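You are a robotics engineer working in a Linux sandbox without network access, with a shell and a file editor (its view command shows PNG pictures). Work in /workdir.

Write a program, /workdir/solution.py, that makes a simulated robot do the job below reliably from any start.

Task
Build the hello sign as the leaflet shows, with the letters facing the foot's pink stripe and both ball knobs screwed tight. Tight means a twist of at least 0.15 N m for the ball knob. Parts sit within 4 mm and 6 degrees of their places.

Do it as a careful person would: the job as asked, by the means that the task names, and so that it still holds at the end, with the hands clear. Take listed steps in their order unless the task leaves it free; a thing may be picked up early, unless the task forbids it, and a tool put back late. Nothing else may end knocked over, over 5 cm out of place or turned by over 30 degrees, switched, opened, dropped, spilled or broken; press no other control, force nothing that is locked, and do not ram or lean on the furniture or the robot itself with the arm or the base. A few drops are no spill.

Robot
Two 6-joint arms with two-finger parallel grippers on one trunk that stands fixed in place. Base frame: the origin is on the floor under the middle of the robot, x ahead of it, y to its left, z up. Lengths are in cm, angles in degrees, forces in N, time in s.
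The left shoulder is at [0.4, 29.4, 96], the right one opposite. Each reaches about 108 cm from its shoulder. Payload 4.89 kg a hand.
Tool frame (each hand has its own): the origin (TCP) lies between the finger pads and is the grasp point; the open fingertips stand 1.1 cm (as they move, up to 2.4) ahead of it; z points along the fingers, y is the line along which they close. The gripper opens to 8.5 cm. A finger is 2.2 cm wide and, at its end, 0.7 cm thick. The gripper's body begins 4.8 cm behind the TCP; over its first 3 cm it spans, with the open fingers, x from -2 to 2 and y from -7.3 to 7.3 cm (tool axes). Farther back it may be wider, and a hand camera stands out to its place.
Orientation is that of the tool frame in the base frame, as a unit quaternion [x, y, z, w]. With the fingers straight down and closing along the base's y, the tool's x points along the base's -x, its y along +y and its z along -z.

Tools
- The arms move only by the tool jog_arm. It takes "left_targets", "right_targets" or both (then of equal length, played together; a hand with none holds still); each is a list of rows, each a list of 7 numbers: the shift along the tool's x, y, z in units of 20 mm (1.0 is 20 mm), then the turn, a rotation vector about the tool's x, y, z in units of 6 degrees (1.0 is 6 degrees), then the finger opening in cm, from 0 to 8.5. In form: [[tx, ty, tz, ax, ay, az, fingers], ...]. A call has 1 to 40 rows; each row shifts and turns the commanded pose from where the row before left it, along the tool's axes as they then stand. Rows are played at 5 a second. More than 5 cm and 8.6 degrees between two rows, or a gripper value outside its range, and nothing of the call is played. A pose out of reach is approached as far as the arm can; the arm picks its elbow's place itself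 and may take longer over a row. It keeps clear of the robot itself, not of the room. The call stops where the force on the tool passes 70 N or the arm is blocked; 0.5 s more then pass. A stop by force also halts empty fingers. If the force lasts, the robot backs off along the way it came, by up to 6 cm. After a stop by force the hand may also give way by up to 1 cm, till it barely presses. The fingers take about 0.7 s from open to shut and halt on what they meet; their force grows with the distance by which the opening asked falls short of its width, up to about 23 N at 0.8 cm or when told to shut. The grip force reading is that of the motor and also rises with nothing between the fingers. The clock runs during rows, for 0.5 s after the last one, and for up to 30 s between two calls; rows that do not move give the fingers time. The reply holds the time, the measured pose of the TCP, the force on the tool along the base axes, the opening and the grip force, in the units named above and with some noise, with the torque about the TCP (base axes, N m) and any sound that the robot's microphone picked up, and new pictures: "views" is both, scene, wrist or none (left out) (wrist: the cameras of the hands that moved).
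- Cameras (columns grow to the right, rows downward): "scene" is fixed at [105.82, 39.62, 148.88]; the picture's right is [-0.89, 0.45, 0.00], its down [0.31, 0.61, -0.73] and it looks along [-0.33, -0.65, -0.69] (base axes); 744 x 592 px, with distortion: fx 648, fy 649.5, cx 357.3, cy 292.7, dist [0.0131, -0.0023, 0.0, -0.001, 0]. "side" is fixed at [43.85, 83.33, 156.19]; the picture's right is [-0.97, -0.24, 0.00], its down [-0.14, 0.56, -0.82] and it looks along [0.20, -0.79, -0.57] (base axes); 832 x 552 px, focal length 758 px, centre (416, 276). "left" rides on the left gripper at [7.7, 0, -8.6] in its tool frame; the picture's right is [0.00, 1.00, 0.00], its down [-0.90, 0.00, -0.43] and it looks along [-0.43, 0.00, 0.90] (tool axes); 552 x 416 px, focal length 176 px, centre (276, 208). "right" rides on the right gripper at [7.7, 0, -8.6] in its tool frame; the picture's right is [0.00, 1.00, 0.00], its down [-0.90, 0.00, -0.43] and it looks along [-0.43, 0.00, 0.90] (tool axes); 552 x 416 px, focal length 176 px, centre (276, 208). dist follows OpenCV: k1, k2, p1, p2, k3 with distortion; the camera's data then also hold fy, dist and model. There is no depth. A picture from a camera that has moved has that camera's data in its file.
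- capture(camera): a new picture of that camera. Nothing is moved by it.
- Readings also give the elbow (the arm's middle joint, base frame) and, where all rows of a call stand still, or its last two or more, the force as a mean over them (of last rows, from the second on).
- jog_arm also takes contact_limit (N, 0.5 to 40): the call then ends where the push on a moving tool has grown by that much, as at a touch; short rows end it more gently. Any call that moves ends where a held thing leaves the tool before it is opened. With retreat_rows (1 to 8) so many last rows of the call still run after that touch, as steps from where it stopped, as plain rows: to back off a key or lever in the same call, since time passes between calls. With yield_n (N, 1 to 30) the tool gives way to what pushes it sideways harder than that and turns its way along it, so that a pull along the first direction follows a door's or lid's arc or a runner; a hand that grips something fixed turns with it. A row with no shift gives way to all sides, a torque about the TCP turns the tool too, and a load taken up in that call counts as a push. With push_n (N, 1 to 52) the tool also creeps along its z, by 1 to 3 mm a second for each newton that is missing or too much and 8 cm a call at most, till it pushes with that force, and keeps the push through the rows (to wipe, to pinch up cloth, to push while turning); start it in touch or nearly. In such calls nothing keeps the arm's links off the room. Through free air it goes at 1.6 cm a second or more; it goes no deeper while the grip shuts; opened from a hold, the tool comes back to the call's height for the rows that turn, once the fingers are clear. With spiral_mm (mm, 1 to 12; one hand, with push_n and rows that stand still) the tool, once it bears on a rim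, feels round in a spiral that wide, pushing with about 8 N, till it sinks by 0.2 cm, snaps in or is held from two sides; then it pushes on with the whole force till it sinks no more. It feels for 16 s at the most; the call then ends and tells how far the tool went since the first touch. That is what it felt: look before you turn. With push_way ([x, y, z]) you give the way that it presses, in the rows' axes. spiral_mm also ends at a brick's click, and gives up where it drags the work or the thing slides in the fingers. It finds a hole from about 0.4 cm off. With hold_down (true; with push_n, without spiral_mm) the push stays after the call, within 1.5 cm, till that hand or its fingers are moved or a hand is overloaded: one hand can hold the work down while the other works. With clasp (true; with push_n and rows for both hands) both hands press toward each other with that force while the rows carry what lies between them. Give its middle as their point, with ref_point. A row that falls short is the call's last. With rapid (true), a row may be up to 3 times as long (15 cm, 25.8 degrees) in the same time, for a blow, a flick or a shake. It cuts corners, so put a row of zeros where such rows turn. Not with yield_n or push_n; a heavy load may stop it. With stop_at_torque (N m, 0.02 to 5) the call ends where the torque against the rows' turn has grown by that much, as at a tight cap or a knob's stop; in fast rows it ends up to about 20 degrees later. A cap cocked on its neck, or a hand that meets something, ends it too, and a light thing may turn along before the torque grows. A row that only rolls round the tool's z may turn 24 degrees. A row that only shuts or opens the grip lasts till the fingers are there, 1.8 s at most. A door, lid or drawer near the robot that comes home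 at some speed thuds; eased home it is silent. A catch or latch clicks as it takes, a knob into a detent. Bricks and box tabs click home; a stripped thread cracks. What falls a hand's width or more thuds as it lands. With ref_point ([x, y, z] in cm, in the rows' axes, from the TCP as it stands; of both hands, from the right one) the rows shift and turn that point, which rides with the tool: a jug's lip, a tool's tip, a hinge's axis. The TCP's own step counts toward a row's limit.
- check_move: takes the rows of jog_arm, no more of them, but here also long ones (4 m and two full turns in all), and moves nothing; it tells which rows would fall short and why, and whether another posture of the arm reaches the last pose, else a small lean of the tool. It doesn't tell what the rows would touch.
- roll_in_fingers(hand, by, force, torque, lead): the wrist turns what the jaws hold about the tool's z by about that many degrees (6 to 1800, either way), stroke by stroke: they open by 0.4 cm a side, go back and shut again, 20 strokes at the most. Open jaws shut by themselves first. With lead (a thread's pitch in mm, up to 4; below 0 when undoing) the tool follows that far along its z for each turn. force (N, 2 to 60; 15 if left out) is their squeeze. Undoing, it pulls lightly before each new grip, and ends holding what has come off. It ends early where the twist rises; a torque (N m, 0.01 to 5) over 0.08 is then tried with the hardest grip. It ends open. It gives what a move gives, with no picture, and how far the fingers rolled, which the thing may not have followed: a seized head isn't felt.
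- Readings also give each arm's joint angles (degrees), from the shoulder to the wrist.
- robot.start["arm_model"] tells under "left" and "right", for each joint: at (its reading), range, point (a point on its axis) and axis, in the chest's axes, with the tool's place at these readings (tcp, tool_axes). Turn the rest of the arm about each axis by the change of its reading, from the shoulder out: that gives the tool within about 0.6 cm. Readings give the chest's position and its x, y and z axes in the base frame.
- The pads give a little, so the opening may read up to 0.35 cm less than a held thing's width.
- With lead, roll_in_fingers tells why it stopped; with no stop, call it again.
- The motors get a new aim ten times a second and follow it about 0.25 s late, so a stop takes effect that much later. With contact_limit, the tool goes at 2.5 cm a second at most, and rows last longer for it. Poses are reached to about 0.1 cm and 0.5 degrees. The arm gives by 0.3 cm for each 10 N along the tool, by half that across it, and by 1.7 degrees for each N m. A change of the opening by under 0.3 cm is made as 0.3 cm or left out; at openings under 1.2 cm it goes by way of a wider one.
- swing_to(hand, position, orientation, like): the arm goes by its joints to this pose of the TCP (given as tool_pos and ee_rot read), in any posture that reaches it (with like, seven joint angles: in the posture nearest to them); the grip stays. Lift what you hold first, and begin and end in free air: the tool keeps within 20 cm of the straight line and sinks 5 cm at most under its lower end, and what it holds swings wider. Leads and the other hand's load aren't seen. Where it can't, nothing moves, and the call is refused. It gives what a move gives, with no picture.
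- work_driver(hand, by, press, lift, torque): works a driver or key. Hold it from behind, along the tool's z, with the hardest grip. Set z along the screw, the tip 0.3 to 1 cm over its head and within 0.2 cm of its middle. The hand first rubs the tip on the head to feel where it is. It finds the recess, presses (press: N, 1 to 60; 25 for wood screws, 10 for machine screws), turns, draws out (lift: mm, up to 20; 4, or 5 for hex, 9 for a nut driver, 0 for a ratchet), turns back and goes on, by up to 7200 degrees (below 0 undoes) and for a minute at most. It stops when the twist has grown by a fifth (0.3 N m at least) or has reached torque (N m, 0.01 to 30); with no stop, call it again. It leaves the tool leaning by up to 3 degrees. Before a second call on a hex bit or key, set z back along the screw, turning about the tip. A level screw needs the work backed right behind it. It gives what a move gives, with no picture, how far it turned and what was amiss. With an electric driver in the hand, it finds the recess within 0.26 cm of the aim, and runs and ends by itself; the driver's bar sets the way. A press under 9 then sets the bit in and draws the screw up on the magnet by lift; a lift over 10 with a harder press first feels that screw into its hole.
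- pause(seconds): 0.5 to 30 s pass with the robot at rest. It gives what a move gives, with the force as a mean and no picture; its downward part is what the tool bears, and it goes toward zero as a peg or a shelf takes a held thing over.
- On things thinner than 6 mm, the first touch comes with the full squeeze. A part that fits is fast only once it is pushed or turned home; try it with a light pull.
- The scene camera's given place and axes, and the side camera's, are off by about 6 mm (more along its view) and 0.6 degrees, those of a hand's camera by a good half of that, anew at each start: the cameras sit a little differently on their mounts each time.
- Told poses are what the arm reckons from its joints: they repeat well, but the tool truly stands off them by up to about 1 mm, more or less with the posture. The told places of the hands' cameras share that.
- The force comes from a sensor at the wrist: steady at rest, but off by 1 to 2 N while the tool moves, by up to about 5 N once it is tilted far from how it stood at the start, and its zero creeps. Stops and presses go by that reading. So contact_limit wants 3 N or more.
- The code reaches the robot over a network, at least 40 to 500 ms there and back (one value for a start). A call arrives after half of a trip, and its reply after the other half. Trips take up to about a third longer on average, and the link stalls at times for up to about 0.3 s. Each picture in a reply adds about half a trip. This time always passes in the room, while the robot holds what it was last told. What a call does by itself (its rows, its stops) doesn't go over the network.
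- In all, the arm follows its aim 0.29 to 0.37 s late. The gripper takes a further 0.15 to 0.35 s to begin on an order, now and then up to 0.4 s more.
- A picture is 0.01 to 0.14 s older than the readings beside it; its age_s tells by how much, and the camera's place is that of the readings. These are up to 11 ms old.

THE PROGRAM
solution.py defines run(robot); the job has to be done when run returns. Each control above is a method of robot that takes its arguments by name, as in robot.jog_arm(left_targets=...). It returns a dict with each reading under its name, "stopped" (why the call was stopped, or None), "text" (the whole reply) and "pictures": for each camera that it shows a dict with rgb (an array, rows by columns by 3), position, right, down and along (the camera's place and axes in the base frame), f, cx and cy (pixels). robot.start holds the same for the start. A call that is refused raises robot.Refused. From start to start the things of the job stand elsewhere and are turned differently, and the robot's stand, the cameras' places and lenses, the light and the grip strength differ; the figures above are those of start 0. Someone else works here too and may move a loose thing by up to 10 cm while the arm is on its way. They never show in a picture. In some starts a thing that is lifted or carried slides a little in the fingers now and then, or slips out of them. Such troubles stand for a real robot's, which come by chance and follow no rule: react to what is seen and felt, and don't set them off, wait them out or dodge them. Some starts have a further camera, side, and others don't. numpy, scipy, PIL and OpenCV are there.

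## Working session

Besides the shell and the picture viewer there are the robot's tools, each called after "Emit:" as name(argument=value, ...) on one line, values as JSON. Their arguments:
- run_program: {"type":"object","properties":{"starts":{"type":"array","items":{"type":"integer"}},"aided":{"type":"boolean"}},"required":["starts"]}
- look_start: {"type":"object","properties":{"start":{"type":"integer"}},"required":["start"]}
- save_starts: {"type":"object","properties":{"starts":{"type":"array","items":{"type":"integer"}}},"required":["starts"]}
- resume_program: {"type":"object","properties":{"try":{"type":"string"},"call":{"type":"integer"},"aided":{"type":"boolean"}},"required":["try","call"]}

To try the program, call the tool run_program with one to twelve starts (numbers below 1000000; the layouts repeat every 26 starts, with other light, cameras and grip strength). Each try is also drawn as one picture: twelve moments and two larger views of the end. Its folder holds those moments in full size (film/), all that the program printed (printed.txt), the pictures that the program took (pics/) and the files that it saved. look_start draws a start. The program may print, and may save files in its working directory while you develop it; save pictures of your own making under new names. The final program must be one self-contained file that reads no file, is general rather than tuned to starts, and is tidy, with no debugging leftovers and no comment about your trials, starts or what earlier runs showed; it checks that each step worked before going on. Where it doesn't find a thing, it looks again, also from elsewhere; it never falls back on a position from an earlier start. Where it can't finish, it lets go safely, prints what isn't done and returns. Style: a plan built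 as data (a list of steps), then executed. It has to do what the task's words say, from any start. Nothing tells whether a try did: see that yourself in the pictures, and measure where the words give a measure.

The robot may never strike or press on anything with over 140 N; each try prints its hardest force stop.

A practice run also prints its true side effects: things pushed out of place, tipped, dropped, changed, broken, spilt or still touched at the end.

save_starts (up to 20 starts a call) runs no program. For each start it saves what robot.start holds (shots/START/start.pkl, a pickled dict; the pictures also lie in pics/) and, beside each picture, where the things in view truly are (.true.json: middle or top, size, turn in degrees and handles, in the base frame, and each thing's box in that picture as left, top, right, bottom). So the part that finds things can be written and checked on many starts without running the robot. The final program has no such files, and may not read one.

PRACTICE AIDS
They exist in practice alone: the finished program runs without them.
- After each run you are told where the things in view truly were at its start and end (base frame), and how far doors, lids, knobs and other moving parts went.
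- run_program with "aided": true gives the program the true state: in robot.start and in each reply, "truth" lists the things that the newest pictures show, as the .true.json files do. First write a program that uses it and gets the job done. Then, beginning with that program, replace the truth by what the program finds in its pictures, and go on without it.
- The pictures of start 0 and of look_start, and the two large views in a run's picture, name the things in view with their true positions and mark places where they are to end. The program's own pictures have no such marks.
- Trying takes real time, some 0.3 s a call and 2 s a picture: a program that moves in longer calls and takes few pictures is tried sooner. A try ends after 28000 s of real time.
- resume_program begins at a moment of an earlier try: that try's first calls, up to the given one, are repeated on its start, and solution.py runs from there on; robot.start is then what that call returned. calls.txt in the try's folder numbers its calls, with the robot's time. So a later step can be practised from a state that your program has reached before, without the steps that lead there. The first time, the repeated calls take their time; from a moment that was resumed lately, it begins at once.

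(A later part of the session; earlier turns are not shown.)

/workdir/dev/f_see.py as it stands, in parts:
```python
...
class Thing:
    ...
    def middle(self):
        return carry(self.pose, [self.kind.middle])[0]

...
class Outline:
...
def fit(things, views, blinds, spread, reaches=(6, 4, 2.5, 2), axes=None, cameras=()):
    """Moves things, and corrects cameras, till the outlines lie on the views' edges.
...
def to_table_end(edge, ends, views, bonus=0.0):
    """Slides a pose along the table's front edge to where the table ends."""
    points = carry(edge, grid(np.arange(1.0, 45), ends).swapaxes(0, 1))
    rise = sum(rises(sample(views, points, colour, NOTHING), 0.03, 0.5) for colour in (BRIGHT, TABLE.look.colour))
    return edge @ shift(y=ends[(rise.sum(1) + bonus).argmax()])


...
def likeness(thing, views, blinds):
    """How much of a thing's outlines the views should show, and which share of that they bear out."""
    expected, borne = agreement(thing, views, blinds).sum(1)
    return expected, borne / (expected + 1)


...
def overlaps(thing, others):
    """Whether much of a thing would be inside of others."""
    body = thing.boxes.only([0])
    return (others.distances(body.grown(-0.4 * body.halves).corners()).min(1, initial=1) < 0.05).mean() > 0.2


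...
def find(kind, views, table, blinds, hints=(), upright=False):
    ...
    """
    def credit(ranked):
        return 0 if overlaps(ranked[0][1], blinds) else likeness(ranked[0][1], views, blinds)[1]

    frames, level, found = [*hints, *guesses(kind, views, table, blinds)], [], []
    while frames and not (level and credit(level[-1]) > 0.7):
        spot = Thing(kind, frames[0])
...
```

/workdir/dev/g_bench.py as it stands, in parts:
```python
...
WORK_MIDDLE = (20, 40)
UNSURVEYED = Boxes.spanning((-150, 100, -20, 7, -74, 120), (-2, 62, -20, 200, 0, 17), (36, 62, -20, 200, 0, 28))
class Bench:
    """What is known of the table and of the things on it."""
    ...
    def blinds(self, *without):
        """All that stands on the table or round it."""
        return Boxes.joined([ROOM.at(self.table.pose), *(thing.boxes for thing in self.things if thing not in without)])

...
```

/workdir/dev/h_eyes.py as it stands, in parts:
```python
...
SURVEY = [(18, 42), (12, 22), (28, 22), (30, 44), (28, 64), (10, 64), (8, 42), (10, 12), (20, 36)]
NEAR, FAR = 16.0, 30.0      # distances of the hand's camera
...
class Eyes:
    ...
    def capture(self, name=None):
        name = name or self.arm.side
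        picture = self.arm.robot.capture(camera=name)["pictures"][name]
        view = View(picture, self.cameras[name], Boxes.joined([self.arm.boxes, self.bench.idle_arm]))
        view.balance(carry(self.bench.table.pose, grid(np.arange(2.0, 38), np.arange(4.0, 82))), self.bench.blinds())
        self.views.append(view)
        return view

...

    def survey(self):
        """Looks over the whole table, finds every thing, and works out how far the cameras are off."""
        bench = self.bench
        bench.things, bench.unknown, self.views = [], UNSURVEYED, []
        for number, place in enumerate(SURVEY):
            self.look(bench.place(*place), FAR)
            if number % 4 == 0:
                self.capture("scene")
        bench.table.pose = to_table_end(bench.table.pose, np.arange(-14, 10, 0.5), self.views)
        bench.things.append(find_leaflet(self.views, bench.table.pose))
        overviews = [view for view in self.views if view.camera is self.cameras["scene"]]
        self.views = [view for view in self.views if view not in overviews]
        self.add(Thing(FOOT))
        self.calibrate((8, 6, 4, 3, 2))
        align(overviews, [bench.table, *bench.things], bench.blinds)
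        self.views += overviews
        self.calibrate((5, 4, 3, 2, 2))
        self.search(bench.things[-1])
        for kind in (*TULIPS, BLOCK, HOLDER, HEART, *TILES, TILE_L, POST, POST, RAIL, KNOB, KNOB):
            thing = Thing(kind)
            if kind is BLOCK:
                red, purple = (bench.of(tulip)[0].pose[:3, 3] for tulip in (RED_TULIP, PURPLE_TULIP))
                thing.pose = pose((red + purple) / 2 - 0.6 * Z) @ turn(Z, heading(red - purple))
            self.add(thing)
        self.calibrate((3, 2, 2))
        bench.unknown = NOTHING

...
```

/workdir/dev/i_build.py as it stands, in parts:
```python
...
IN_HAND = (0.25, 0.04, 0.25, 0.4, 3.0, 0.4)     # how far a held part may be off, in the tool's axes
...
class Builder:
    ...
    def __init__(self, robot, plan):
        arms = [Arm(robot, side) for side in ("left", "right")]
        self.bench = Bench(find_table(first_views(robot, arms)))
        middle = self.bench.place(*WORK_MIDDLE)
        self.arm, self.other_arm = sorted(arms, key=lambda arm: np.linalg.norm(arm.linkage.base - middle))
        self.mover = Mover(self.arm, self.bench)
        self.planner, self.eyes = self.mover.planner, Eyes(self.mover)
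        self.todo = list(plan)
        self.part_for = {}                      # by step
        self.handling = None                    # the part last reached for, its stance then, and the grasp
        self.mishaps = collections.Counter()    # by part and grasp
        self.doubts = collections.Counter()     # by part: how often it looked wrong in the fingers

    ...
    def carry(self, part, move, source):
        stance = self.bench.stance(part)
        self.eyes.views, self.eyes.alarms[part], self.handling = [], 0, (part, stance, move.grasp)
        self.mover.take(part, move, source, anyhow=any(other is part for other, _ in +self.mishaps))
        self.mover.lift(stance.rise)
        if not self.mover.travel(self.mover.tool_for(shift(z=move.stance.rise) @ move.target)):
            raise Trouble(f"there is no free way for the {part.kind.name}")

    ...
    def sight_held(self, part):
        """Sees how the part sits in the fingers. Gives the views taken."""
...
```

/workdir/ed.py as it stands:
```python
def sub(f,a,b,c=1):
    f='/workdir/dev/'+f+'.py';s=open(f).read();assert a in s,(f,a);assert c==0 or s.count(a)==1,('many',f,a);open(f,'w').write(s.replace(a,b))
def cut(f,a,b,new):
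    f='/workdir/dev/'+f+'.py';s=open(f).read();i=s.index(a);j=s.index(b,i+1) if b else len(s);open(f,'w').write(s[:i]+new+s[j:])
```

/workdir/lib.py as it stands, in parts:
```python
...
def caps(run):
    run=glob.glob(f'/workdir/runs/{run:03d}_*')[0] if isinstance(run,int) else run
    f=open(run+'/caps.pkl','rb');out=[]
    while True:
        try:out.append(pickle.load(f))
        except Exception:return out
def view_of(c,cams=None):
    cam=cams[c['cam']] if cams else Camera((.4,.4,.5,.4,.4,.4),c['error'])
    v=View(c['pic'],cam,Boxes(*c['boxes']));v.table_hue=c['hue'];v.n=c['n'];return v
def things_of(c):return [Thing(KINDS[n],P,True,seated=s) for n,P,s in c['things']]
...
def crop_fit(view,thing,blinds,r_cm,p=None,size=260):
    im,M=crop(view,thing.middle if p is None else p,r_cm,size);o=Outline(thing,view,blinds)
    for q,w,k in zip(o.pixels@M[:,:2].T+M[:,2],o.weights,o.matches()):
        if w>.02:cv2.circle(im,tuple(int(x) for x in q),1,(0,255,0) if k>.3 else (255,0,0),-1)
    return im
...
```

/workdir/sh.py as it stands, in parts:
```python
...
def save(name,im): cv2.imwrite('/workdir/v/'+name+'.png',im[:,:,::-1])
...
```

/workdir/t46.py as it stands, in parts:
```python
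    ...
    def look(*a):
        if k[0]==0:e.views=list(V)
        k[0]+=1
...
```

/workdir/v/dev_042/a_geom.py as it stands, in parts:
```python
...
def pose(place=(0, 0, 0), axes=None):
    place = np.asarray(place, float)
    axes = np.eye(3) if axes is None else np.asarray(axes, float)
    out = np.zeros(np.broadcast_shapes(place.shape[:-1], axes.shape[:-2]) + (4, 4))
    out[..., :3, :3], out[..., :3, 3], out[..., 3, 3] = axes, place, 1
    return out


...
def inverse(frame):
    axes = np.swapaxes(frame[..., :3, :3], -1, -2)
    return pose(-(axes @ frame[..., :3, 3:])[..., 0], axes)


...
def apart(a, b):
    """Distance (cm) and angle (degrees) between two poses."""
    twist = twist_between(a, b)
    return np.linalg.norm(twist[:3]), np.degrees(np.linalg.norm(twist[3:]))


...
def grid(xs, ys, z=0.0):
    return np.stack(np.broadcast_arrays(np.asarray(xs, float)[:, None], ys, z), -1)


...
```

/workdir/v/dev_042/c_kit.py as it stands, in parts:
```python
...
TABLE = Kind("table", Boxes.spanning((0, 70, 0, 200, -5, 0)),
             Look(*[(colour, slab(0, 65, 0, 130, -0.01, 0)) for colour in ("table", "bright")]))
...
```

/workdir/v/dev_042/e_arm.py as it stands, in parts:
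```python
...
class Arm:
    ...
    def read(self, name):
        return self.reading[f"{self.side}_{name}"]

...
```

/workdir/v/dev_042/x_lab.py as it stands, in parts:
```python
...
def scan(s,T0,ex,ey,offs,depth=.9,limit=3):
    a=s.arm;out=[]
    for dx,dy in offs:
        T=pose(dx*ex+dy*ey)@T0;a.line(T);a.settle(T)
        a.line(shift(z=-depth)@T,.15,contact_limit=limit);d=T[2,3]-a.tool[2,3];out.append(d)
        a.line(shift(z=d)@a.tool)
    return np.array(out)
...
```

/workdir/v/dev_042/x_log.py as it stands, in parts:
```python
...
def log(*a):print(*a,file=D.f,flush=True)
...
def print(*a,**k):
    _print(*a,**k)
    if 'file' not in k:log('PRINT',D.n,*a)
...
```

```bash
cd /workdir && python3 - <<'E'
from ed import *
cut('h_eyes','    def survey(self):','        bench.things.append(find_leaflet','''    def scan(self):
        """Looks over the whole table; anew if that ends elsewhere than it first seemed to."""
        table = self.bench.table
        for _ in range(3):
            self.views, believed = [], table.pose
            for number, place in enumerate(SURVEY):
                self.look(self.bench.place(*place), FAR)
                if number % 4 == 0:
                    self.capture("scene")
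            table.pose = to_table_end(believed, np.arange(-40, 8, 0.5), self.views)
            if apart(believed, table.pose)[0] < 6:
                return

    def survey(self):
        """Finds every thing on the table, and works out how far the cameras are off."""
        bench = self.bench
        bench.things, bench.unknown = [], UNSURVEYED
        self.scan()
''')
sub('i_build','middle = self.bench.place(*WORK_MIDDLE)','middle = self.bench.place(*WORK_MIDDLE) - 12 * self.bench.table.pose[:3, 1]') if 0 else None
sub('f_see','''    def credit(ranked):
        return 0 if overlaps(ranked[0][1], blinds) else likeness(ranked[0][1], views, blinds)[1]
''','''    def credit(ranked):
        thing = ranked[0][1]
        possible = carry(inverse(table), [thing.middle])[0, 0] > 0 and not overlaps(thing, blinds)
        return possible * likeness(thing, views, blinds)[1]
''')
E
python3 lg.py 43_12 508 600 | cut -c1-150
```

```text
== ns/043_start12
508 follow<go<look<look_at 9 1292.3 [65.44, -21.36, 109.6] [1.0, 0.6, 0.6] 4.04
509 follow<go<look<look_at 6 1294.2 [65.35, -24.2, 106.79] [0.4, 0.7, 1.7] 4.04
510 capture right capture<look
REFIT 510 confirm heart True like 36 0.96 moved 0.16 0.1 | [-0.02 0.22 -0.05] yaw 179 tilt 0/0 -> [0.08 0.1 -0.08] yaw 179 tilt 0/0
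STEP 510 plug in the yellow tulip t 1294.2 cpu 151
511 stay<grip<approach<reach_for 3 1296.0 [65.35, -24.19, 106.78] [0.5, 0.5, 1.6] 3.64
512 follow<go<travel<approach<reach_for 6 1298.0 [72.79, -29.7, 101.24] [-0.2, 0.5, 1.8] 3.64
513 follow<go<travel<approach<reach_for 6 1299.8 [70.58, -32.79, 92.97] [-0.7, -0.1, 2.0] 3.64
514 follow<go<travel<approach<reach_for 4 1301.3 [68.0, -33.71, 89.1] [-1.3, -1.2, 2.2] 3.64
515 capture right capture<glance
516 capture scene capture<glance
REFIT 516 check_bench yellow tulip True like 73 0.82 moved 0.13 0.1 | [0.02 0.01 -0. ] yaw 161 tilt 0/0 -> [-0.03 -0.11 -0. ] yaw 161 tilt 0/0
CARRY 516 yellow tulip last cost 2.1 g 9 2.4 slants 30 30 wider 0.0 to [64.51 -23.38 74.6 ]
517 line<take<carry 3 {cl: 8} 1304.0 [67.39, -36.07, 85.22] [-1.6, -0.3, 2.2] 3.64
518 stay<grip<take<carry 3 1305.8 [67.4, -36.07, 85.23] [-1.7, -0.3, 2.3] 2.35
519 line<lift<carry 2 1307.2 [67.36, -36.08, 88.25] [-1.1, -1.0, 1.9] 2.35
520 follow<go<travel<carry 10 1309.9 [69.4, -35.51, 92.5] [-0.7, 0.0, 1.0] 2.35
521 follow<go<travel<carry 21 1314.8 [69.15, -28.35, 95.22] [0.6, 1.8, 0.0] 2.35
522 follow<go<travel<carry 8 1317.1 [64.57, -24.22, 89.57] [0.8, 2.1, 0.0] 2.35
523 capture right capture<sight_held
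524 capture scene capture<sight_held
REFIT 524 sight_held yellow tulip True like 62 0.95 moved 0.19 0.8 | [-0.04 0.18 0.09] yaw 161 tilt 0/0 -> [0.03 0.28 0.11] yaw 161 tilt 1/0
REFIT 524 sight foot True like 366 0.62 moved 0.02 0.0 | [0.08 0.12 0. ] yaw -0 tilt 0/0 -> [0.07 0.1 0. ] yaw -0 tilt 0/0
525 feel_in<enter<put<build_in<do 2 1318.4 [64.41, -24.21, 89.11] [1.1, 1.9, 0.3] 2.35
526 line<lower<feel_in<enter<put 9 {cl: 3} 1320.2 [64.48, -24.24, 88.63] [1.2, 1.9, -0.4] 2.35 stopped in row 6 TOUCH
527 feel_in<enter<put<build_in<do 3 1321.4 [64.48, -24.01, 89.22] [0.4, 1.7, 0.1] 2.35
528 line<lower<feel_in<enter<put 10 {cl: 3} 1323.2 [64.45, -23.99, 88.62] [0.4, 1.6, 0.0] 2.35 stopped in row 6 TOUCH
529 feel_in<enter<put<build_in<do 3 1324.4 [64.55, -24.53, 89.2] [0.4, 2.1, -0.2] 2.35
530 line<lower<feel_in<enter<put 10 {cl: 3} 1326.3 [64.44, -24.47, 88.62] [0.8, 2.0, 0.0] 2.35 stopped in row 6 TOUCH
531 feel_in<enter<put<build_in<do 3 1327.5 [64.35, -24.13, 89.19] [1.0, 1.5, -0.8] 2.35
532 line<lower<feel_in<enter<put 10 {cl: 3} 1329.3 [64.26, -24.1, 88.64] [0.5, 2.2, 0.3] 2.35 stopped in row 6 TOUCH
533 feel_in<enter<put<build_in<do 3 1330.5 [64.71, -24.34, 89.24] [0.5, 2.1, -0.6] 2.35
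534 line<lower<feel_in<enter<put 10 {cl: 3} 1332.2 [64.7, -24.35, 88.64] [1.3, 2.5, 0.0] 2.35 stopped in row 6 TOUCH
535 feel_in<enter<put<build_in<do 1 1333.1 [64.68, -24.36, 89.18] [0.8, 2.2, 0.1] 2.35
536 capture right capture<sight_held
537 capture scene capture<sight_held
REFIT 537 sight_held yellow tulip True like 67 0.91 moved 0.32 1.4 | [0.02 0.29 0.11] yaw 161 tilt 0/1 -> [0.04 0.48 0.15] yaw 161 tilt 2/1
REFIT 537 sight foot True like 367 0.62 moved 0.01 0.0 | [0.07 0.1 0. ] yaw -0 tilt 0/0 -> [0.08 0.1 -0. ] yaw -0 tilt 0/0
538 feel_in<enter<put<build_in<do 2 1334.4 [64.46, -24.31, 89.18] [0.7, 1.9, -0.3] 2.35
539 line<lower<feel_in<enter<put 10 {cl: 4} 1336.2 [64.48, -24.33, 88.65] [0.9, 1.9, 0.1] 2.35 stopped in row 6 TOUCH
540 feel_in<enter<put<build_in<do 3 1337.5 [64.46, -24.06, 89.17] [0.7, 1.6, 0.0] 2.35
541 line<lower<feel_in<enter<put 10 {cl: 4} 1339.4 [64.43, -24.12, 88.66] [1.0, 2.4, -0.1] 2.35 stopped in row 7 TOUCH
542 feel_in<enter<put<build_in<do 3 1340.6 [64.46, -24.46, 89.12] [0.9, 2.2, -1.2] 2.35
543 line<lower<feel_in<enter<put 10 {cl: 4} 1342.5 [64.55, -24.49, 88.65] [0.9, 2.1, 0.4] 2.35 stopped in row 6 TOUCH
544 feel_in<enter<put<build_in<do 3 1343.7 [64.25, -24.23, 89.17] [0.8, 1.6, -1.3] 2.35
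545 line<lower<feel_in<enter<put 10 {cl: 4} 1345.4 [64.29, -24.15, 88.65] [0.9, 2.1, -0.1] 2.35 stopped in row 6 TOUCH
546 feel_in<enter<put<build_in<do 3 1346.7 [64.61, -24.46, 89.11] [0.8, 1.5, -1.2] 2.35
547 line<lower<feel_in<enter<put 10 {cl: 4} 1348.4 [64.7, -24.46, 88.62] [1.0, 1.9, -0.3] 2.35 stopped in row 6 TOUCH
548 feel_in<enter<put<build_in<do 3 1349.7 [64.32, -24.37, 89.2] [1.0, 2.2, -0.7] 2.35
549 line<lower<feel_in<enter<put 10 {cl: 4} 1351.4 [64.28, -24.38, 88.64] [0.5, 1.3, -0.5] 2.35 stopped in row 6 TOUCH
550 feel_in<enter<put<build_in<do 3 1352.6 [64.63, -24.18, 89.11] [1.1, 1.9, -0.2] 2.35
551 line<lower<feel_in<enter<put 10 {cl: 4} 1354.6 [64.67, -24.19, 88.65] [0.2, 1.7, -0.5] 2.35 stopped in row 7 TOUCH
552 feel_in<enter<put<build_in<do 3 1355.8 [64.42, -23.91, 89.18] [1.0, 2.1, -0.7] 2.35
553 line<lower<feel_in<enter<put 10 {cl: 4} 1357.6 [64.45, -23.96, 88.64] [0.5, 1.3, 0.5] 2.35 stopped in row 6 TOUCH
554 feel_in<enter<put<build_in<do 3 1358.9 [64.35, -24.61, 89.11] [1.0, 2.2, -0.1] 2.35
555 line<lower<feel_in<enter<put 10 {cl: 4} 1360.7 [64.31, -24.6, 88.63] [0.3, 1.7, -0.1] 2.35 stopped in row 6 TOUCH
556 feel_in<enter<put<build_in<do 3 1361.9 [64.78, -24.17, 89.19] [0.6, 1.7, -0.6] 2.35
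557 line<lower<feel_in<enter<put 10 {cl: 4} 1363.9 [64.76, -24.18, 88.65] [1.0, 2.2, 0.1] 2.35 stopped in row 7 TOUCH
558 feel_in<enter<put<build_in<do 3 1365.1 [64.11, -24.27, 89.18] [1.3, 1.6, -0.7] 2.35
559 line<lower<feel_in<enter<put 10 {cl: 4} 1367.0 [64.11, -24.28, 88.62] [0.6, 1.4, -0.3] 2.35 stopped in row 7 TOUCH
560 feel_in<enter<put<build_in<do 3 1368.2 [64.83, -24.48, 89.11] [0.5, 2.0, -0.7] 2.35
561 line<lower<feel_in<enter<put 10 {cl: 4} 1370.1 [64.84, -24.54, 88.61] [0.8, 1.9, 0.1] 2.35 stopped in row 7 TOUCH
562 feel_in<enter<put<build_in<do 3 1371.3 [64.28, -23.88, 89.19] [1.1, 1.9, -0.1] 2.35
563 line<lower<feel_in<enter<put 10 {cl: 4} 1373.3 [64.24, -23.87, 88.63] [0.8, 2.5, 0.1] 2.35 stopped in row 7 TOUCH
564 feel_in<enter<put<build_in<do 3 1374.5 [64.52, -24.79, 89.2] [0.6, 2.1, -0.6] 2.35
565 line<lower<feel_in<enter<put 10 {cl: 4} 1376.2 [64.53, -24.72, 88.62] [0.5, 2.1, 0.5] 2.35 stopped in row 6 TOUCH
566 feel_in<enter<put<build_in<do 3 1377.5 [64.67, -23.94, 89.15] [0.9, 1.8, -1.2] 2.35
567 line<lower<feel_in<enter<put 10 {cl: 4} 1379.3 [64.63, -24.01, 88.62] [0.9, 2.1, -0.1] 2.35 stopped in row 7 TOUCH
568 feel_in<enter<put<build_in<do 3 1380.6 [64.15, -24.48, 89.18] [1.1, 1.8, -0.8] 2.35
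569 line<lower<feel_in<enter<put 10 {cl: 4} 1382.4 [64.12, -24.47, 88.62] [1.5, 1.9, 0.5] 2.35 stopped in row 6 TOUCH
570 feel_in<enter<put<build_in<do 3 1383.7 [64.85, -24.28, 89.17] [0.2, 1.4, -1.2] 2.35
571 line<lower<feel_in<enter<put 10 {cl: 4} 1385.6 [64.88, -24.29, 88.64] [0.9, 1.7, -0.1] 2.35 stopped in row 7 TOUCH
572 feel_in<enter<put<build_in<do 3 1386.8 [64.08, -24.1, 89.11] [0.7, 1.7, -0.3] 2.33
573 line<lower<feel_in<enter<put 10 {cl: 4} 1388.8 [64.19, -24.16, 88.63] [0.8, 2.1, -0.1] 2.33 stopped in row 7 TOUCH
574 feel_in<enter<put<build_in<do 3 1390.0 [64.67, -24.67, 89.16] [-0.1, 1.7, -1.0] 2.33
575 line<lower<feel_in<enter<put 10 {cl: 4} 1391.8 [64.71, -24.67, 88.61] [1.0, 2.3, 0.5] 2.35 stopped in row 6 TOUCH
576 feel_in<enter<put<build_in<do 1 1392.6 [64.61, -24.65, 89.16] [0.9, 1.4, 0.2] 2.35
PRINT 576 plug in the yellow tulip: the yellow tulip does not find its way in.
577 line<lift<free_hand<do 1 1393.5 [64.59, -24.63, 90.12] [0.8, 1.3, -0.2] 2.33
578 follow<go<travel<free_hand<do 3 1394.9 [64.62, -26.07, 92.13] [0.9, 1.9, -0.7] 2.33
579 follow<go<travel<free_hand<do 13 1398.2 [67.79, -35.39, 92.13] [0.4, 1.0, 0.1] 2.33
580 follow<go<travel<free_hand<do 7 1400.2 [66.85, -42.22, 88.77] [0.2, 0.5, 0.9] 2.33
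581 capture right capture<sight_held
582 capture scene capture<sight_held
REFIT 582 sight_held yellow tulip True like 88 0.82 moved 0.81 3.5 | [0.52 -0.25 0.11] yaw 161 tilt 0/4 -> [0.05 -0.07 0.17] yaw 161 tilt 4/4
REFIT 582 sight tulip block True like 312 0.77 moved 0.04 0.0 | [0.09 0.08 -0. ] yaw 0 tilt 0/0 -> [0.08 0.03 -0. ] yaw 0 tilt 0/0
583 feel_in<enter<put<free_hand<do 2 1401.5 [66.98, -42.29, 88.26] [-0.1, 1.0, 1.4] 2.33
584 line<lower<feel_in<enter<put 10 {cl: 3} 1404.2 [67.04, -42.32, 86.81] [0.3, 1.1, 1.4] 2.33
585 line<lower<put<free_hand<do 4 {cl: 5} 1405.9 [67.06, -42.28, 85.2] [0.7, 1.0, 1.4] 2.33 stopped in row 4 TOUCH
586 stay<grip<release<put<free_hand 3 1407.5 [67.05, -42.28, 85.2] [0.4, 0.8, 1.5] 3.52
587 line<release<put<free_hand<do 3 1408.8 [64.68, -41.87, 89.04] [0.3, 0.9, 0.9] 3.52
588 follow<go<look<look_at 3 1410.2 [64.84, -42.06, 89.6] [0.5, 1.1, 0.8] 3.52
589 follow<go<look<look_at 9 1412.7 [68.44, -41.44, 91.98] [0.2, 1.0, 1.4] 3.52
590 capture right capture<look
591 capture scene capture<examine
FIND 591 yellow tulip 2 lead 29 like 74 0.73 [67.93 -42.56 83.8 ] [0.13 -0.06 -0. ] yaw 160 tilt 0/3
592 stay<grip<approach<reach_for 3 1415.4 [68.42, -41.44, 91.96] [0.1, 0.9, 1.3] 3.52
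593 follow<go<travel<approach<reach_for 16 1419.3 [71.19, -36.73, 95.98] [-0.5, -0.6, 1.4] 3.52
594 follow<go<travel<approach<reach_for 15 1423.0 [70.29, -39.93, 88.82] [-1.9, -0.5, 2.5] 3.52
595 capture right capture<glance
596 capture scene capture<glance
REFIT 596 check_bench yellow tulip True like 71 0.92 moved 0.18 0.2 | [0.13 -0.06 -0. ] yaw 160 tilt 0/3 -> [-0.03 0.01 -0. ] yaw 159 tilt 0/3
CARRY 596 yellow tulip last cost 2.6 g 15 2.4 slants 30 30 wider 0.0 to [64.51 -23.4 74.6 ]
597 line<take<carry 3 {cl: 8} 1425.7 [68.69, -41.53, 84.79] [-1.7, 0.0, 1.2] 3.52
598 stay<grip<take<carry 3 1427.5 [68.69, -41.53, 84.78] [-1.9, -0.2, 1.4] 2.35
599 line<lift<carry 2 1428.6 [68.67, -41.52, 87.74] [-1.6, -0.6, 1.6] 2.35
600 follow<go<travel<carry 25 1434.6 [68.77, -32.55, 98.37] [0.1, 1.2, -0.1] 2.35
```

```bash
cd /workdir && cat > t69.py <<'E'
exec(open('lib.py').read())
# overlays of a held part at sight_held captures: t69.py RUN_startN r n1 n2 ...
run,r=sys.argv[1],float(sys.argv[2]);N=list(map(int,sys.argv[3:]));C={c['n']:c for c in caps('/workdir/runs/'+run)};ims=[]
for n in N:
    cs=[C[n],C[n+1]];V=[view_of(c) for c in cs];c=cs[0];b=Bench(Thing(TABLE,c['table']));b.things=things_of(c);t=b.things[c['held'][0]];t.pose=c['tool']@c['held'][1];bl=b.blinds(t)
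    fit([t],V,lambda _:bl,IN_HAND,(10,6,4,2.5,2),c['tool'])
    p=carry(t.pose,[(0,0,t.kind.middle[2]/2-1)])[0]
    for v in V:ims.append(crop_fit(v,t,bl,r,p,480))
sh.save('a',sh.grid(ims,4))
E
python3 t69.py 043_start12 8 523 536; grep "REFIT\|CARRY" runs/043_start11/log.txt | awk '$2>=450 && $2<=582' | cut -c1-170;  grep "REFIT" runs/043_start12/log.txt | awk '$2>=596 && $2<=787' | cut -c1-170
```

```text
REFIT 453 check_bench yellow tulip True like 70 0.98 moved 0.19 0.1 | err [-0.05 -0.09 -0.  ] yaw 146 tilt 0/0 -> err [-0.01 -0.27 -0.  ] yaw 146 tilt 0/0
CARRY 453 yellow tulip last cost 2.1 g 9 2.4 slants 30 30 wider 0.0 to [ 74.22 -22.05  74.6 ]
REFIT 463 sight_held yellow tulip True like 84 0.98 moved 0.33 1.3 | err [ 0.18 -0.18 -0.11] yaw 161 tilt 0/0 -> err [ 0.05 -0.09  0.07] yaw 161 tilt 1/0
REFIT 463 sight foot True like 310 0.75 moved 0.02 0.1 | err [-0.12 -0.04 -0.  ] yaw 0 tilt 0/0 -> err [-0.1  -0.04 -0.  ] yaw 1 tilt 0/0
REFIT 479 confirm yellow tulip True like 50 0.96 moved 0.23 0.1 | err [-0.08  0.14 -0.  ] yaw 164 tilt 0/0 -> err [-0.04 -0.04  0.14] yaw 164 tilt 0/0
REFIT 581 check_bench red tulip True like 180 0.93 moved 0.11 0.2 | err [-0.03 -0.08  0.25] yaw 179 tilt 88/86 -> err [-0.1  -0.16  0.25] yaw 179 tilt 88/86
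CARRY 581 red tulip last cost 4.4 g 17 2.4 slants 43 45 wider 0.0 to [ 78.42 -22.02  74.6 ]
REFIT 596 check_bench yellow tulip True like 71 0.92 moved 0.18 0.2 | err [ 0.13 -0.06 -0.  ] yaw 160 tilt 0/3 -> err [-0.03  0.01 -0.  ] yaw 159 tilt 0/3
REFIT 604 sight_held yellow tulip True like 60 0.79 moved 0.68 2.6 | err [-0.05  0.01 -0.11] yaw 39 tilt 0/2 -> err [0.07 0.37 0.17] yaw 39 tilt 2/2
REFIT 604 sight foot True like 345 0.60 moved 0.01 0.0 | err [ 0.08  0.1  -0.  ] yaw -0 tilt 0/0 -> err [ 0.07  0.1  -0.  ] yaw -0 tilt 0/0
REFIT 617 sight_held yellow tulip True like 60 0.85 moved 0.10 0.5 | err [0.14 0.4  0.19] yaw 40 tilt 0/4 -> err [0.19 0.43 0.21] yaw 40 tilt 1/4
REFIT 617 sight foot True like 341 0.61 moved 0.01 0.1 | err [ 0.07  0.1  -0.  ] yaw -0 tilt 0/0 -> err [ 0.08  0.1  -0.  ] yaw -0 tilt 0/0
REFIT 674 check_bench yellow tulip True like 92 0.98 moved 0.12 0.2 | err [ 0.09  0.08 -0.09] yaw 84 tilt 84/84 -> err [-0.03  0.07 -0.09] yaw 84 tilt 84/84
REFIT 684 sight_held yellow tulip True like 24 0.96 moved 0.11 0.1 | err [0.12 0.17 0.04] yaw 45 tilt 0/1 -> err [0.05 0.1  0.04] yaw 45 tilt 0/1
REFIT 684 sight foot True like 256 0.59 moved 0.02 0.0 | err [ 0.08  0.1  -0.  ] yaw -0 tilt 0/0 -> err [ 0.09  0.12 -0.  ] yaw -0 tilt 0/0
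REFIT 691 confirm yellow tulip True like 40 0.93 moved 0.33 0.4 | err [-0.07 -0.09  0.  ] yaw 45 tilt 0/0 -> err [0.04 0.02 0.29] yaw 45 tilt 0/0
REFIT 697 check_bench red tulip True like 116 0.97 moved 0.04 0.1 | err [ 0.02  0.17 -0.01] yaw -94 tilt 86/86 -> err [ 0.06  0.14 -0.01] yaw -94 tilt 86/86
REFIT 706 sight_held red tulip True like 159 0.89 moved 0.08 0.3 | err [0.02 0.02 0.16] yaw -135 tilt 0/0 -> err [0.05 0.   0.18] yaw -135 tilt 1/0
REFIT 706 sight foot True like 312 0.67 moved 0.03 0.1 | err [ 0.09  0.12 -0.  ] yaw -0 tilt 0/0 -> err [ 0.07  0.09 -0.  ] yaw -0 tilt 0/0
REFIT 714 confirm red tulip True like 66 0.87 moved 0.17 0.3 | err [-0.12  0.23  0.  ] yaw -135 tilt 0/1 -> err [ 0.07  0.16 -0.03] yaw -135 tilt 0/1
REFIT 720 check_bench purple tulip True like 136 0.99 moved 0.02 0.3 | err [ 0.03  0.11 -0.  ] yaw -98 tilt 86/85 -> err [-0.02  0.12 -0.  ] yaw -98 tilt 86/85
REFIT 728 sight_held purple tulip True like 105 0.95 moved 0.08 0.3 | err [-0.07 -0.11  0.12] yaw -147 tilt 0/1 -> err [-0.03 -0.14  0.11] yaw -147 tilt 0/1
REFIT 728 sight foot False like 279 0.19 moved 0.00 0.0 | err [ 0.07  0.09 -0.  ] yaw -0 tilt 0/0 -> err [ 0.07  0.09 -0.  ] yaw -0 tilt 0/0
REFIT 748 check_bench purple tulip True like 94 0.90 moved 0.06 0.9 | err [ 0.02  0.1  -0.  ] yaw 95 tilt 86/85 -> err [ 0.08  0.06 -0.  ] yaw 95 tilt 86/85
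REFIT 765 check_bench purple tulip True like 115 0.99 moved 0.06 0.1 | err [ 0.02  0.07 -0.  ] yaw 95 tilt 86/85 -> err [ 0.04  0.   -0.  ] yaw 95 tilt 86/85
REFIT 773 sight_held purple tulip True like 80 0.94 moved 0.16 1.0 | err [ 0.04  0.   -0.02] yaw 135 tilt 0/0 -> err [ 0.04 -0.04  0.02] yaw 135 tilt 1/0
REFIT 773 sight foot True like 306 0.43 moved 0.03 0.1 | err [ 0.07  0.12 -0.  ] yaw -0 tilt 0/0 -> err [ 0.08  0.09 -0.  ] yaw -0 tilt 0/0
REFIT 784 confirm purple tulip True like 58 0.82 moved 0.22 0.2 | err [-0.15  0.03 -0.05] yaw 135 tilt 0/2 -> err [-0.04  0.04  0.15] yaw 135 tilt 0/2
```

View /workdir/v/a.png

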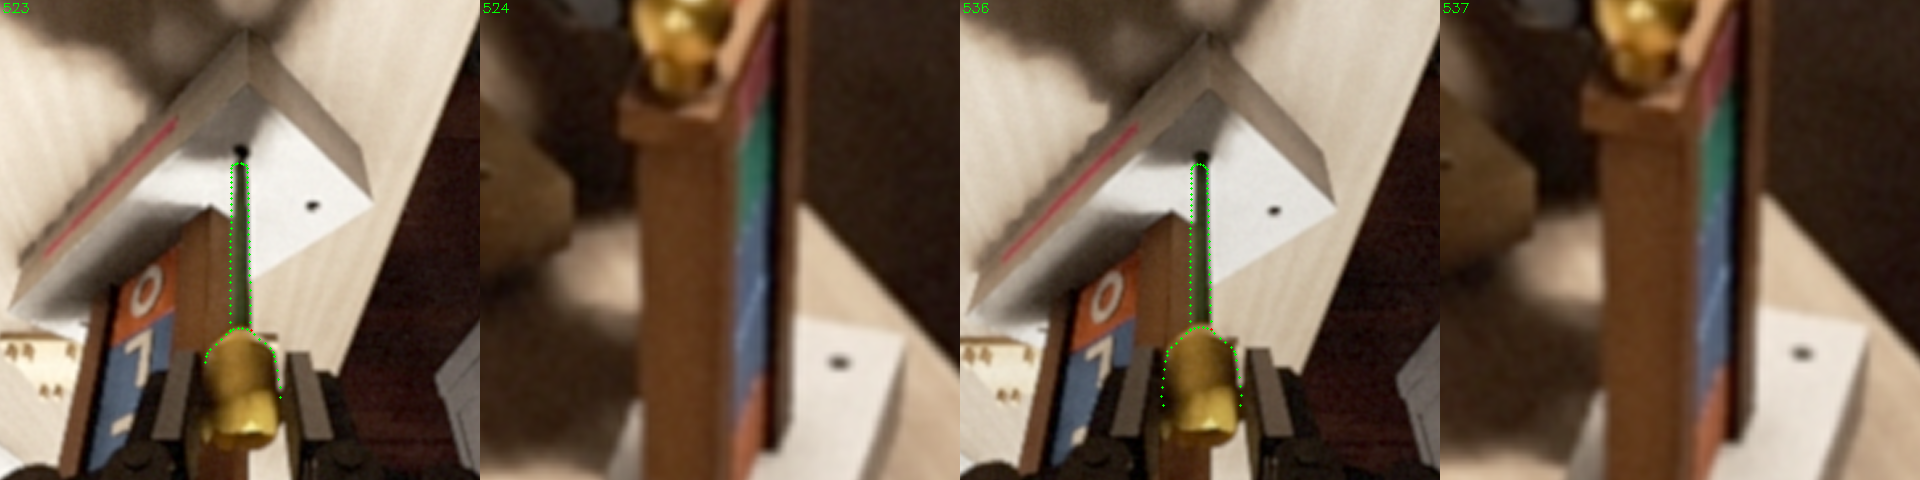

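```bash
cd /workdir && cat > t70.py <<'E'
import glob,re,sys
for f in sorted(glob.glob('runs/0[3-9]*/log.txt')):
    if int(f[5:8])<int(sys.argv[2]):continue
    cur=None;out=[]
    for l in open(f):
        m=re.match(r'CARRY (\d+) (.*) (last|host|table) cost.* g (\d+) (\S+) slants (\d+) (\d+)',l)
        if m:
            cur=dict(n=m[1],name=m[2][:3],g=m[4],w=m[5],s=m[6]+'/'+m[7],ev=[]) if sys.argv[1] in m[2] and m[3]!='table' else None
            if cur:out.append(cur)
        if not cur:continue
        m=re.match(r'REFIT \d+ sight_held.* moved (\S+) (\S+) \| err \[([^\]]*)\].*-> err \[([^\]]*)\] yaw \S+ tilt (\S+)',l)
        h=lambda s:'%.2f'%(sum(float(x)**2 for x in s.split()[:2])**.5)
        if m:cur['ev'].append([f'{h(m[3])}>{h(m[4])} m{m[1]} t{m[5]}',0])
        if 'line<lower<feel_in' in l and cur['ev']:cur['ev'][-1][1]+=1
    for c in out:print(f[5:16].replace('start',''),c['n'],c['name'],c['w'],c['s'],' | '.join(f'{a} x{b}' for a,b in c['ev']))
E
python3 t70.py tulip 37; python3 lg.py 43_11 478 492 | cut -c1-150
```

```text
038_21 624 yel 2.4 30/30 
038_21 648 red 2.4 41/45 
038_21 671 pur 2.4 30/30 
038_24 592 yel 2.4 30/30 
038_24 630 red 2.4 26/60 
038_24 657 pur 2.4 30/30 
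038_7/ 471 yel 2.4 30/30 
038_7/ 497 red 2.4 41/45 
038_7/ 518 pur 2.4 30/30 
041_22 624 yel 2.4 30/30 
041_22 699 yel 2.4 39/45 
041_22 721 red 2.4 30/30 
041_22 745 red 0.6 26/60 
041_22 799 red 0.6 10/60 
041_22 817 red 2.4 41/45 
041_22 839 pur 2.4 30/30 
042_1/ 527 yel 2.4 30/30 0.23>0.10 m0.21 t1/1 x1
042_1/ 549 red 2.4 41/45 0.15>0.15 m0.16 t1/0 x2
042_1/ 575 pur 0.6 41/45 0.08>0.10 m0.15 t1/1 x1
042_14 605 yel 2.4 30/30 0.06>0.05 m0.12 t1/1 x1
042_14 626 red 2.4 26/60 0.09>0.06 m0.13 t0/0 x1
042_14 650 pur 0.6 41/45 0.04>0.08 m0.13 t1/1 x1
042_16 538 yel 2.4 30/30 0.13>0.05 m0.12 t0/0 x1
042_16 560 red 2.4 41/45 0.10>0.03 m0.10 t0/1 x1
042_16 582 pur 2.4 41/45 0.08>0.07 m0.15 t0/1 x2
042_17 486 yel 2.4 30/30 0.15>0.12 m0.06 t0/0 x5 | 0.14>0.08 m0.09 t0/0 x3
042_17 524 red 2.4 41/45 0.16>0.06 m0.05 t0/0 x1
042_17 545 pur 2.4 30/30 0.30>0.26 m0.09 t0/1 x2
042_9/ 571 yel 2.4 30/30 0.17>0.12 m0.10 t1/0 x2
042_9/ 595 red 0.6 26/60 0.03>0.09 m0.21 t1/1 x1
042_9/ 619 pur 2.4 30/30 0.28>0.20 m0.14 t1/2 x1
043_11 453 yel 2.4 30/30 0.25>0.10 m0.33 t1/0 x5
043_11 581 red 2.4 43/45 0.24>0.05 m0.52 t1/1 x1
043_11 605 pur 2.4 30/30 0.32>0.07 m0.67 t2/1 x1
043_12 516 yel 2.4 30/30 0.18>0.28 m0.19 t1/0 x5 | 0.29>0.48 m0.32 t2/1 x19 | 0.58>0.09 m0.81 t4/4 x1
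043_12 596 yel 2.4 30/30 0.05>0.38 m0.68 t2/2 x5 | 0.42>0.47 m0.10 t1/4 x19
043_12 674 yel 2.4 39/45 0.21>0.11 m0.11 t0/1 x1
043_12 697 red 2.4 26/60 0.03>0.05 m0.08 t1/0 x1
043_12 720 pur 2.4 41/45 0.13>0.14 m0.08 t0/1 x0
043_12 765 pur 0.6 41/45 0.04>0.06 m0.16 t1/0 x2
043_13 480 yel 2.4 30/30 0.14>0.04 m0.13 t0/1 x1
043_13 500 red 2.4 26/60 0.05>0.06 m0.03 t0/0 x1
043_13 523 pur 0.6 60/60 0.11>0.09 m0.14 t1/0 x1
043_17 532 yel 2.4 30/30 0.11>0.12 m0.10 t0/0 x2
043_17 557 red 2.4 56/30 0.04>0.11 m0.16 t1/1 x1
043_17 581 pur 2.4 30/30 0.35>0.28 m0.14 t1/1 x2
043_6/ 472 yel 2.4 30/30 0.13>0.10 m0.21 t0/1 x1
043_6/ 891 red 2.4 56/30 0.09>0.11 m0.08 t0/1 x1
043_6/ 915 pur 2.4 30/30 0.18>0.02 m0.34 t1/2 x1
== ns/043_start11
478 follow<go<look<look_at 8 1242.4 [66.5, -27.88, 89.11] [-0.4, 0.0, -0.6] 3.52
479 capture right capture<look
REFIT 479 confirm yellow tulip True like 50 0.96 moved 0.23 0.1 | [-0.08 0.14 -0. ] yaw 164 tilt 0/0 -> [-0.04 -0.04 0.14] yaw 164 tilt 0/0
STEP 479 plug in the red tulip t 1242.4 cpu 112
480 stay<grip<approach<drag<pick_up 3 1245.9 [66.49, -27.87, 89.11] [-0.5, -0.1, -0.6] 0.0
481 follow<go<travel<approach<drag 6 1248.1 [61.62, -24.08, 97.06] [0.5, -0.2, -0.9] 0.0
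482 follow<go<travel<approach<drag 21 1253.0 [76.73, -20.11, 112.42] [-0.2, 1.1, -0.8] 0.0
483 follow<go<travel<approach<drag 10 1255.7 [88.5, -25.74, 94.98] [-0.6, 1.2, -0.6] 0.0
484 follow<go<travel<approach<drag 7 1257.8 [87.39, -29.2, 82.95] [0.2, 1.6, 0.0] 0.0
485 line<drag<drag<pick_up<bring 2 {cl: 8} 1260.4 [86.12, -28.42, 79.5] [0.0, 1.3, -0.7] 0.0
486 line<drag<drag<pick_up<bring 10 {cl: 3} 1262.4 [86.11, -28.44, 78.78] [0.0, 1.0, 0.3] 0.0 stopped in row 7 TOUCH
487 drag<drag<pick_up<bring<build_in 19 {'push_n': 7, 'push_way': [0.0007039479078548294, -0.34579841091759206, 0.9383085651661776]} 1266.9 [88.14, -3
488 line<lift<drag<drag<pick_up 1 1267.8 [88.13, -33.1, 77.47] [-0.3, 1.1, -0.9] 0.0
489 line<drag<drag<pick_up<bring 2 1268.9 [88.76, -33.5, 79.51] [-0.1, 1.7, -1.2] 0.0
490 stay<grip<look<look_at<examine 3 1270.8 [88.75, -33.5, 79.53] [0.0, 1.4, -1.2] 4.0
491 follow<go<look<look_at 8 1273.4 [91.12, -39.26, 82.78] [-0.7, 1.4, -1.1] 4.0
492 follow<go<look<look_at 8 1275.8 [90.06, -38.8, 81.68] [-1.6, 0.6, -1.0] 4.0
```

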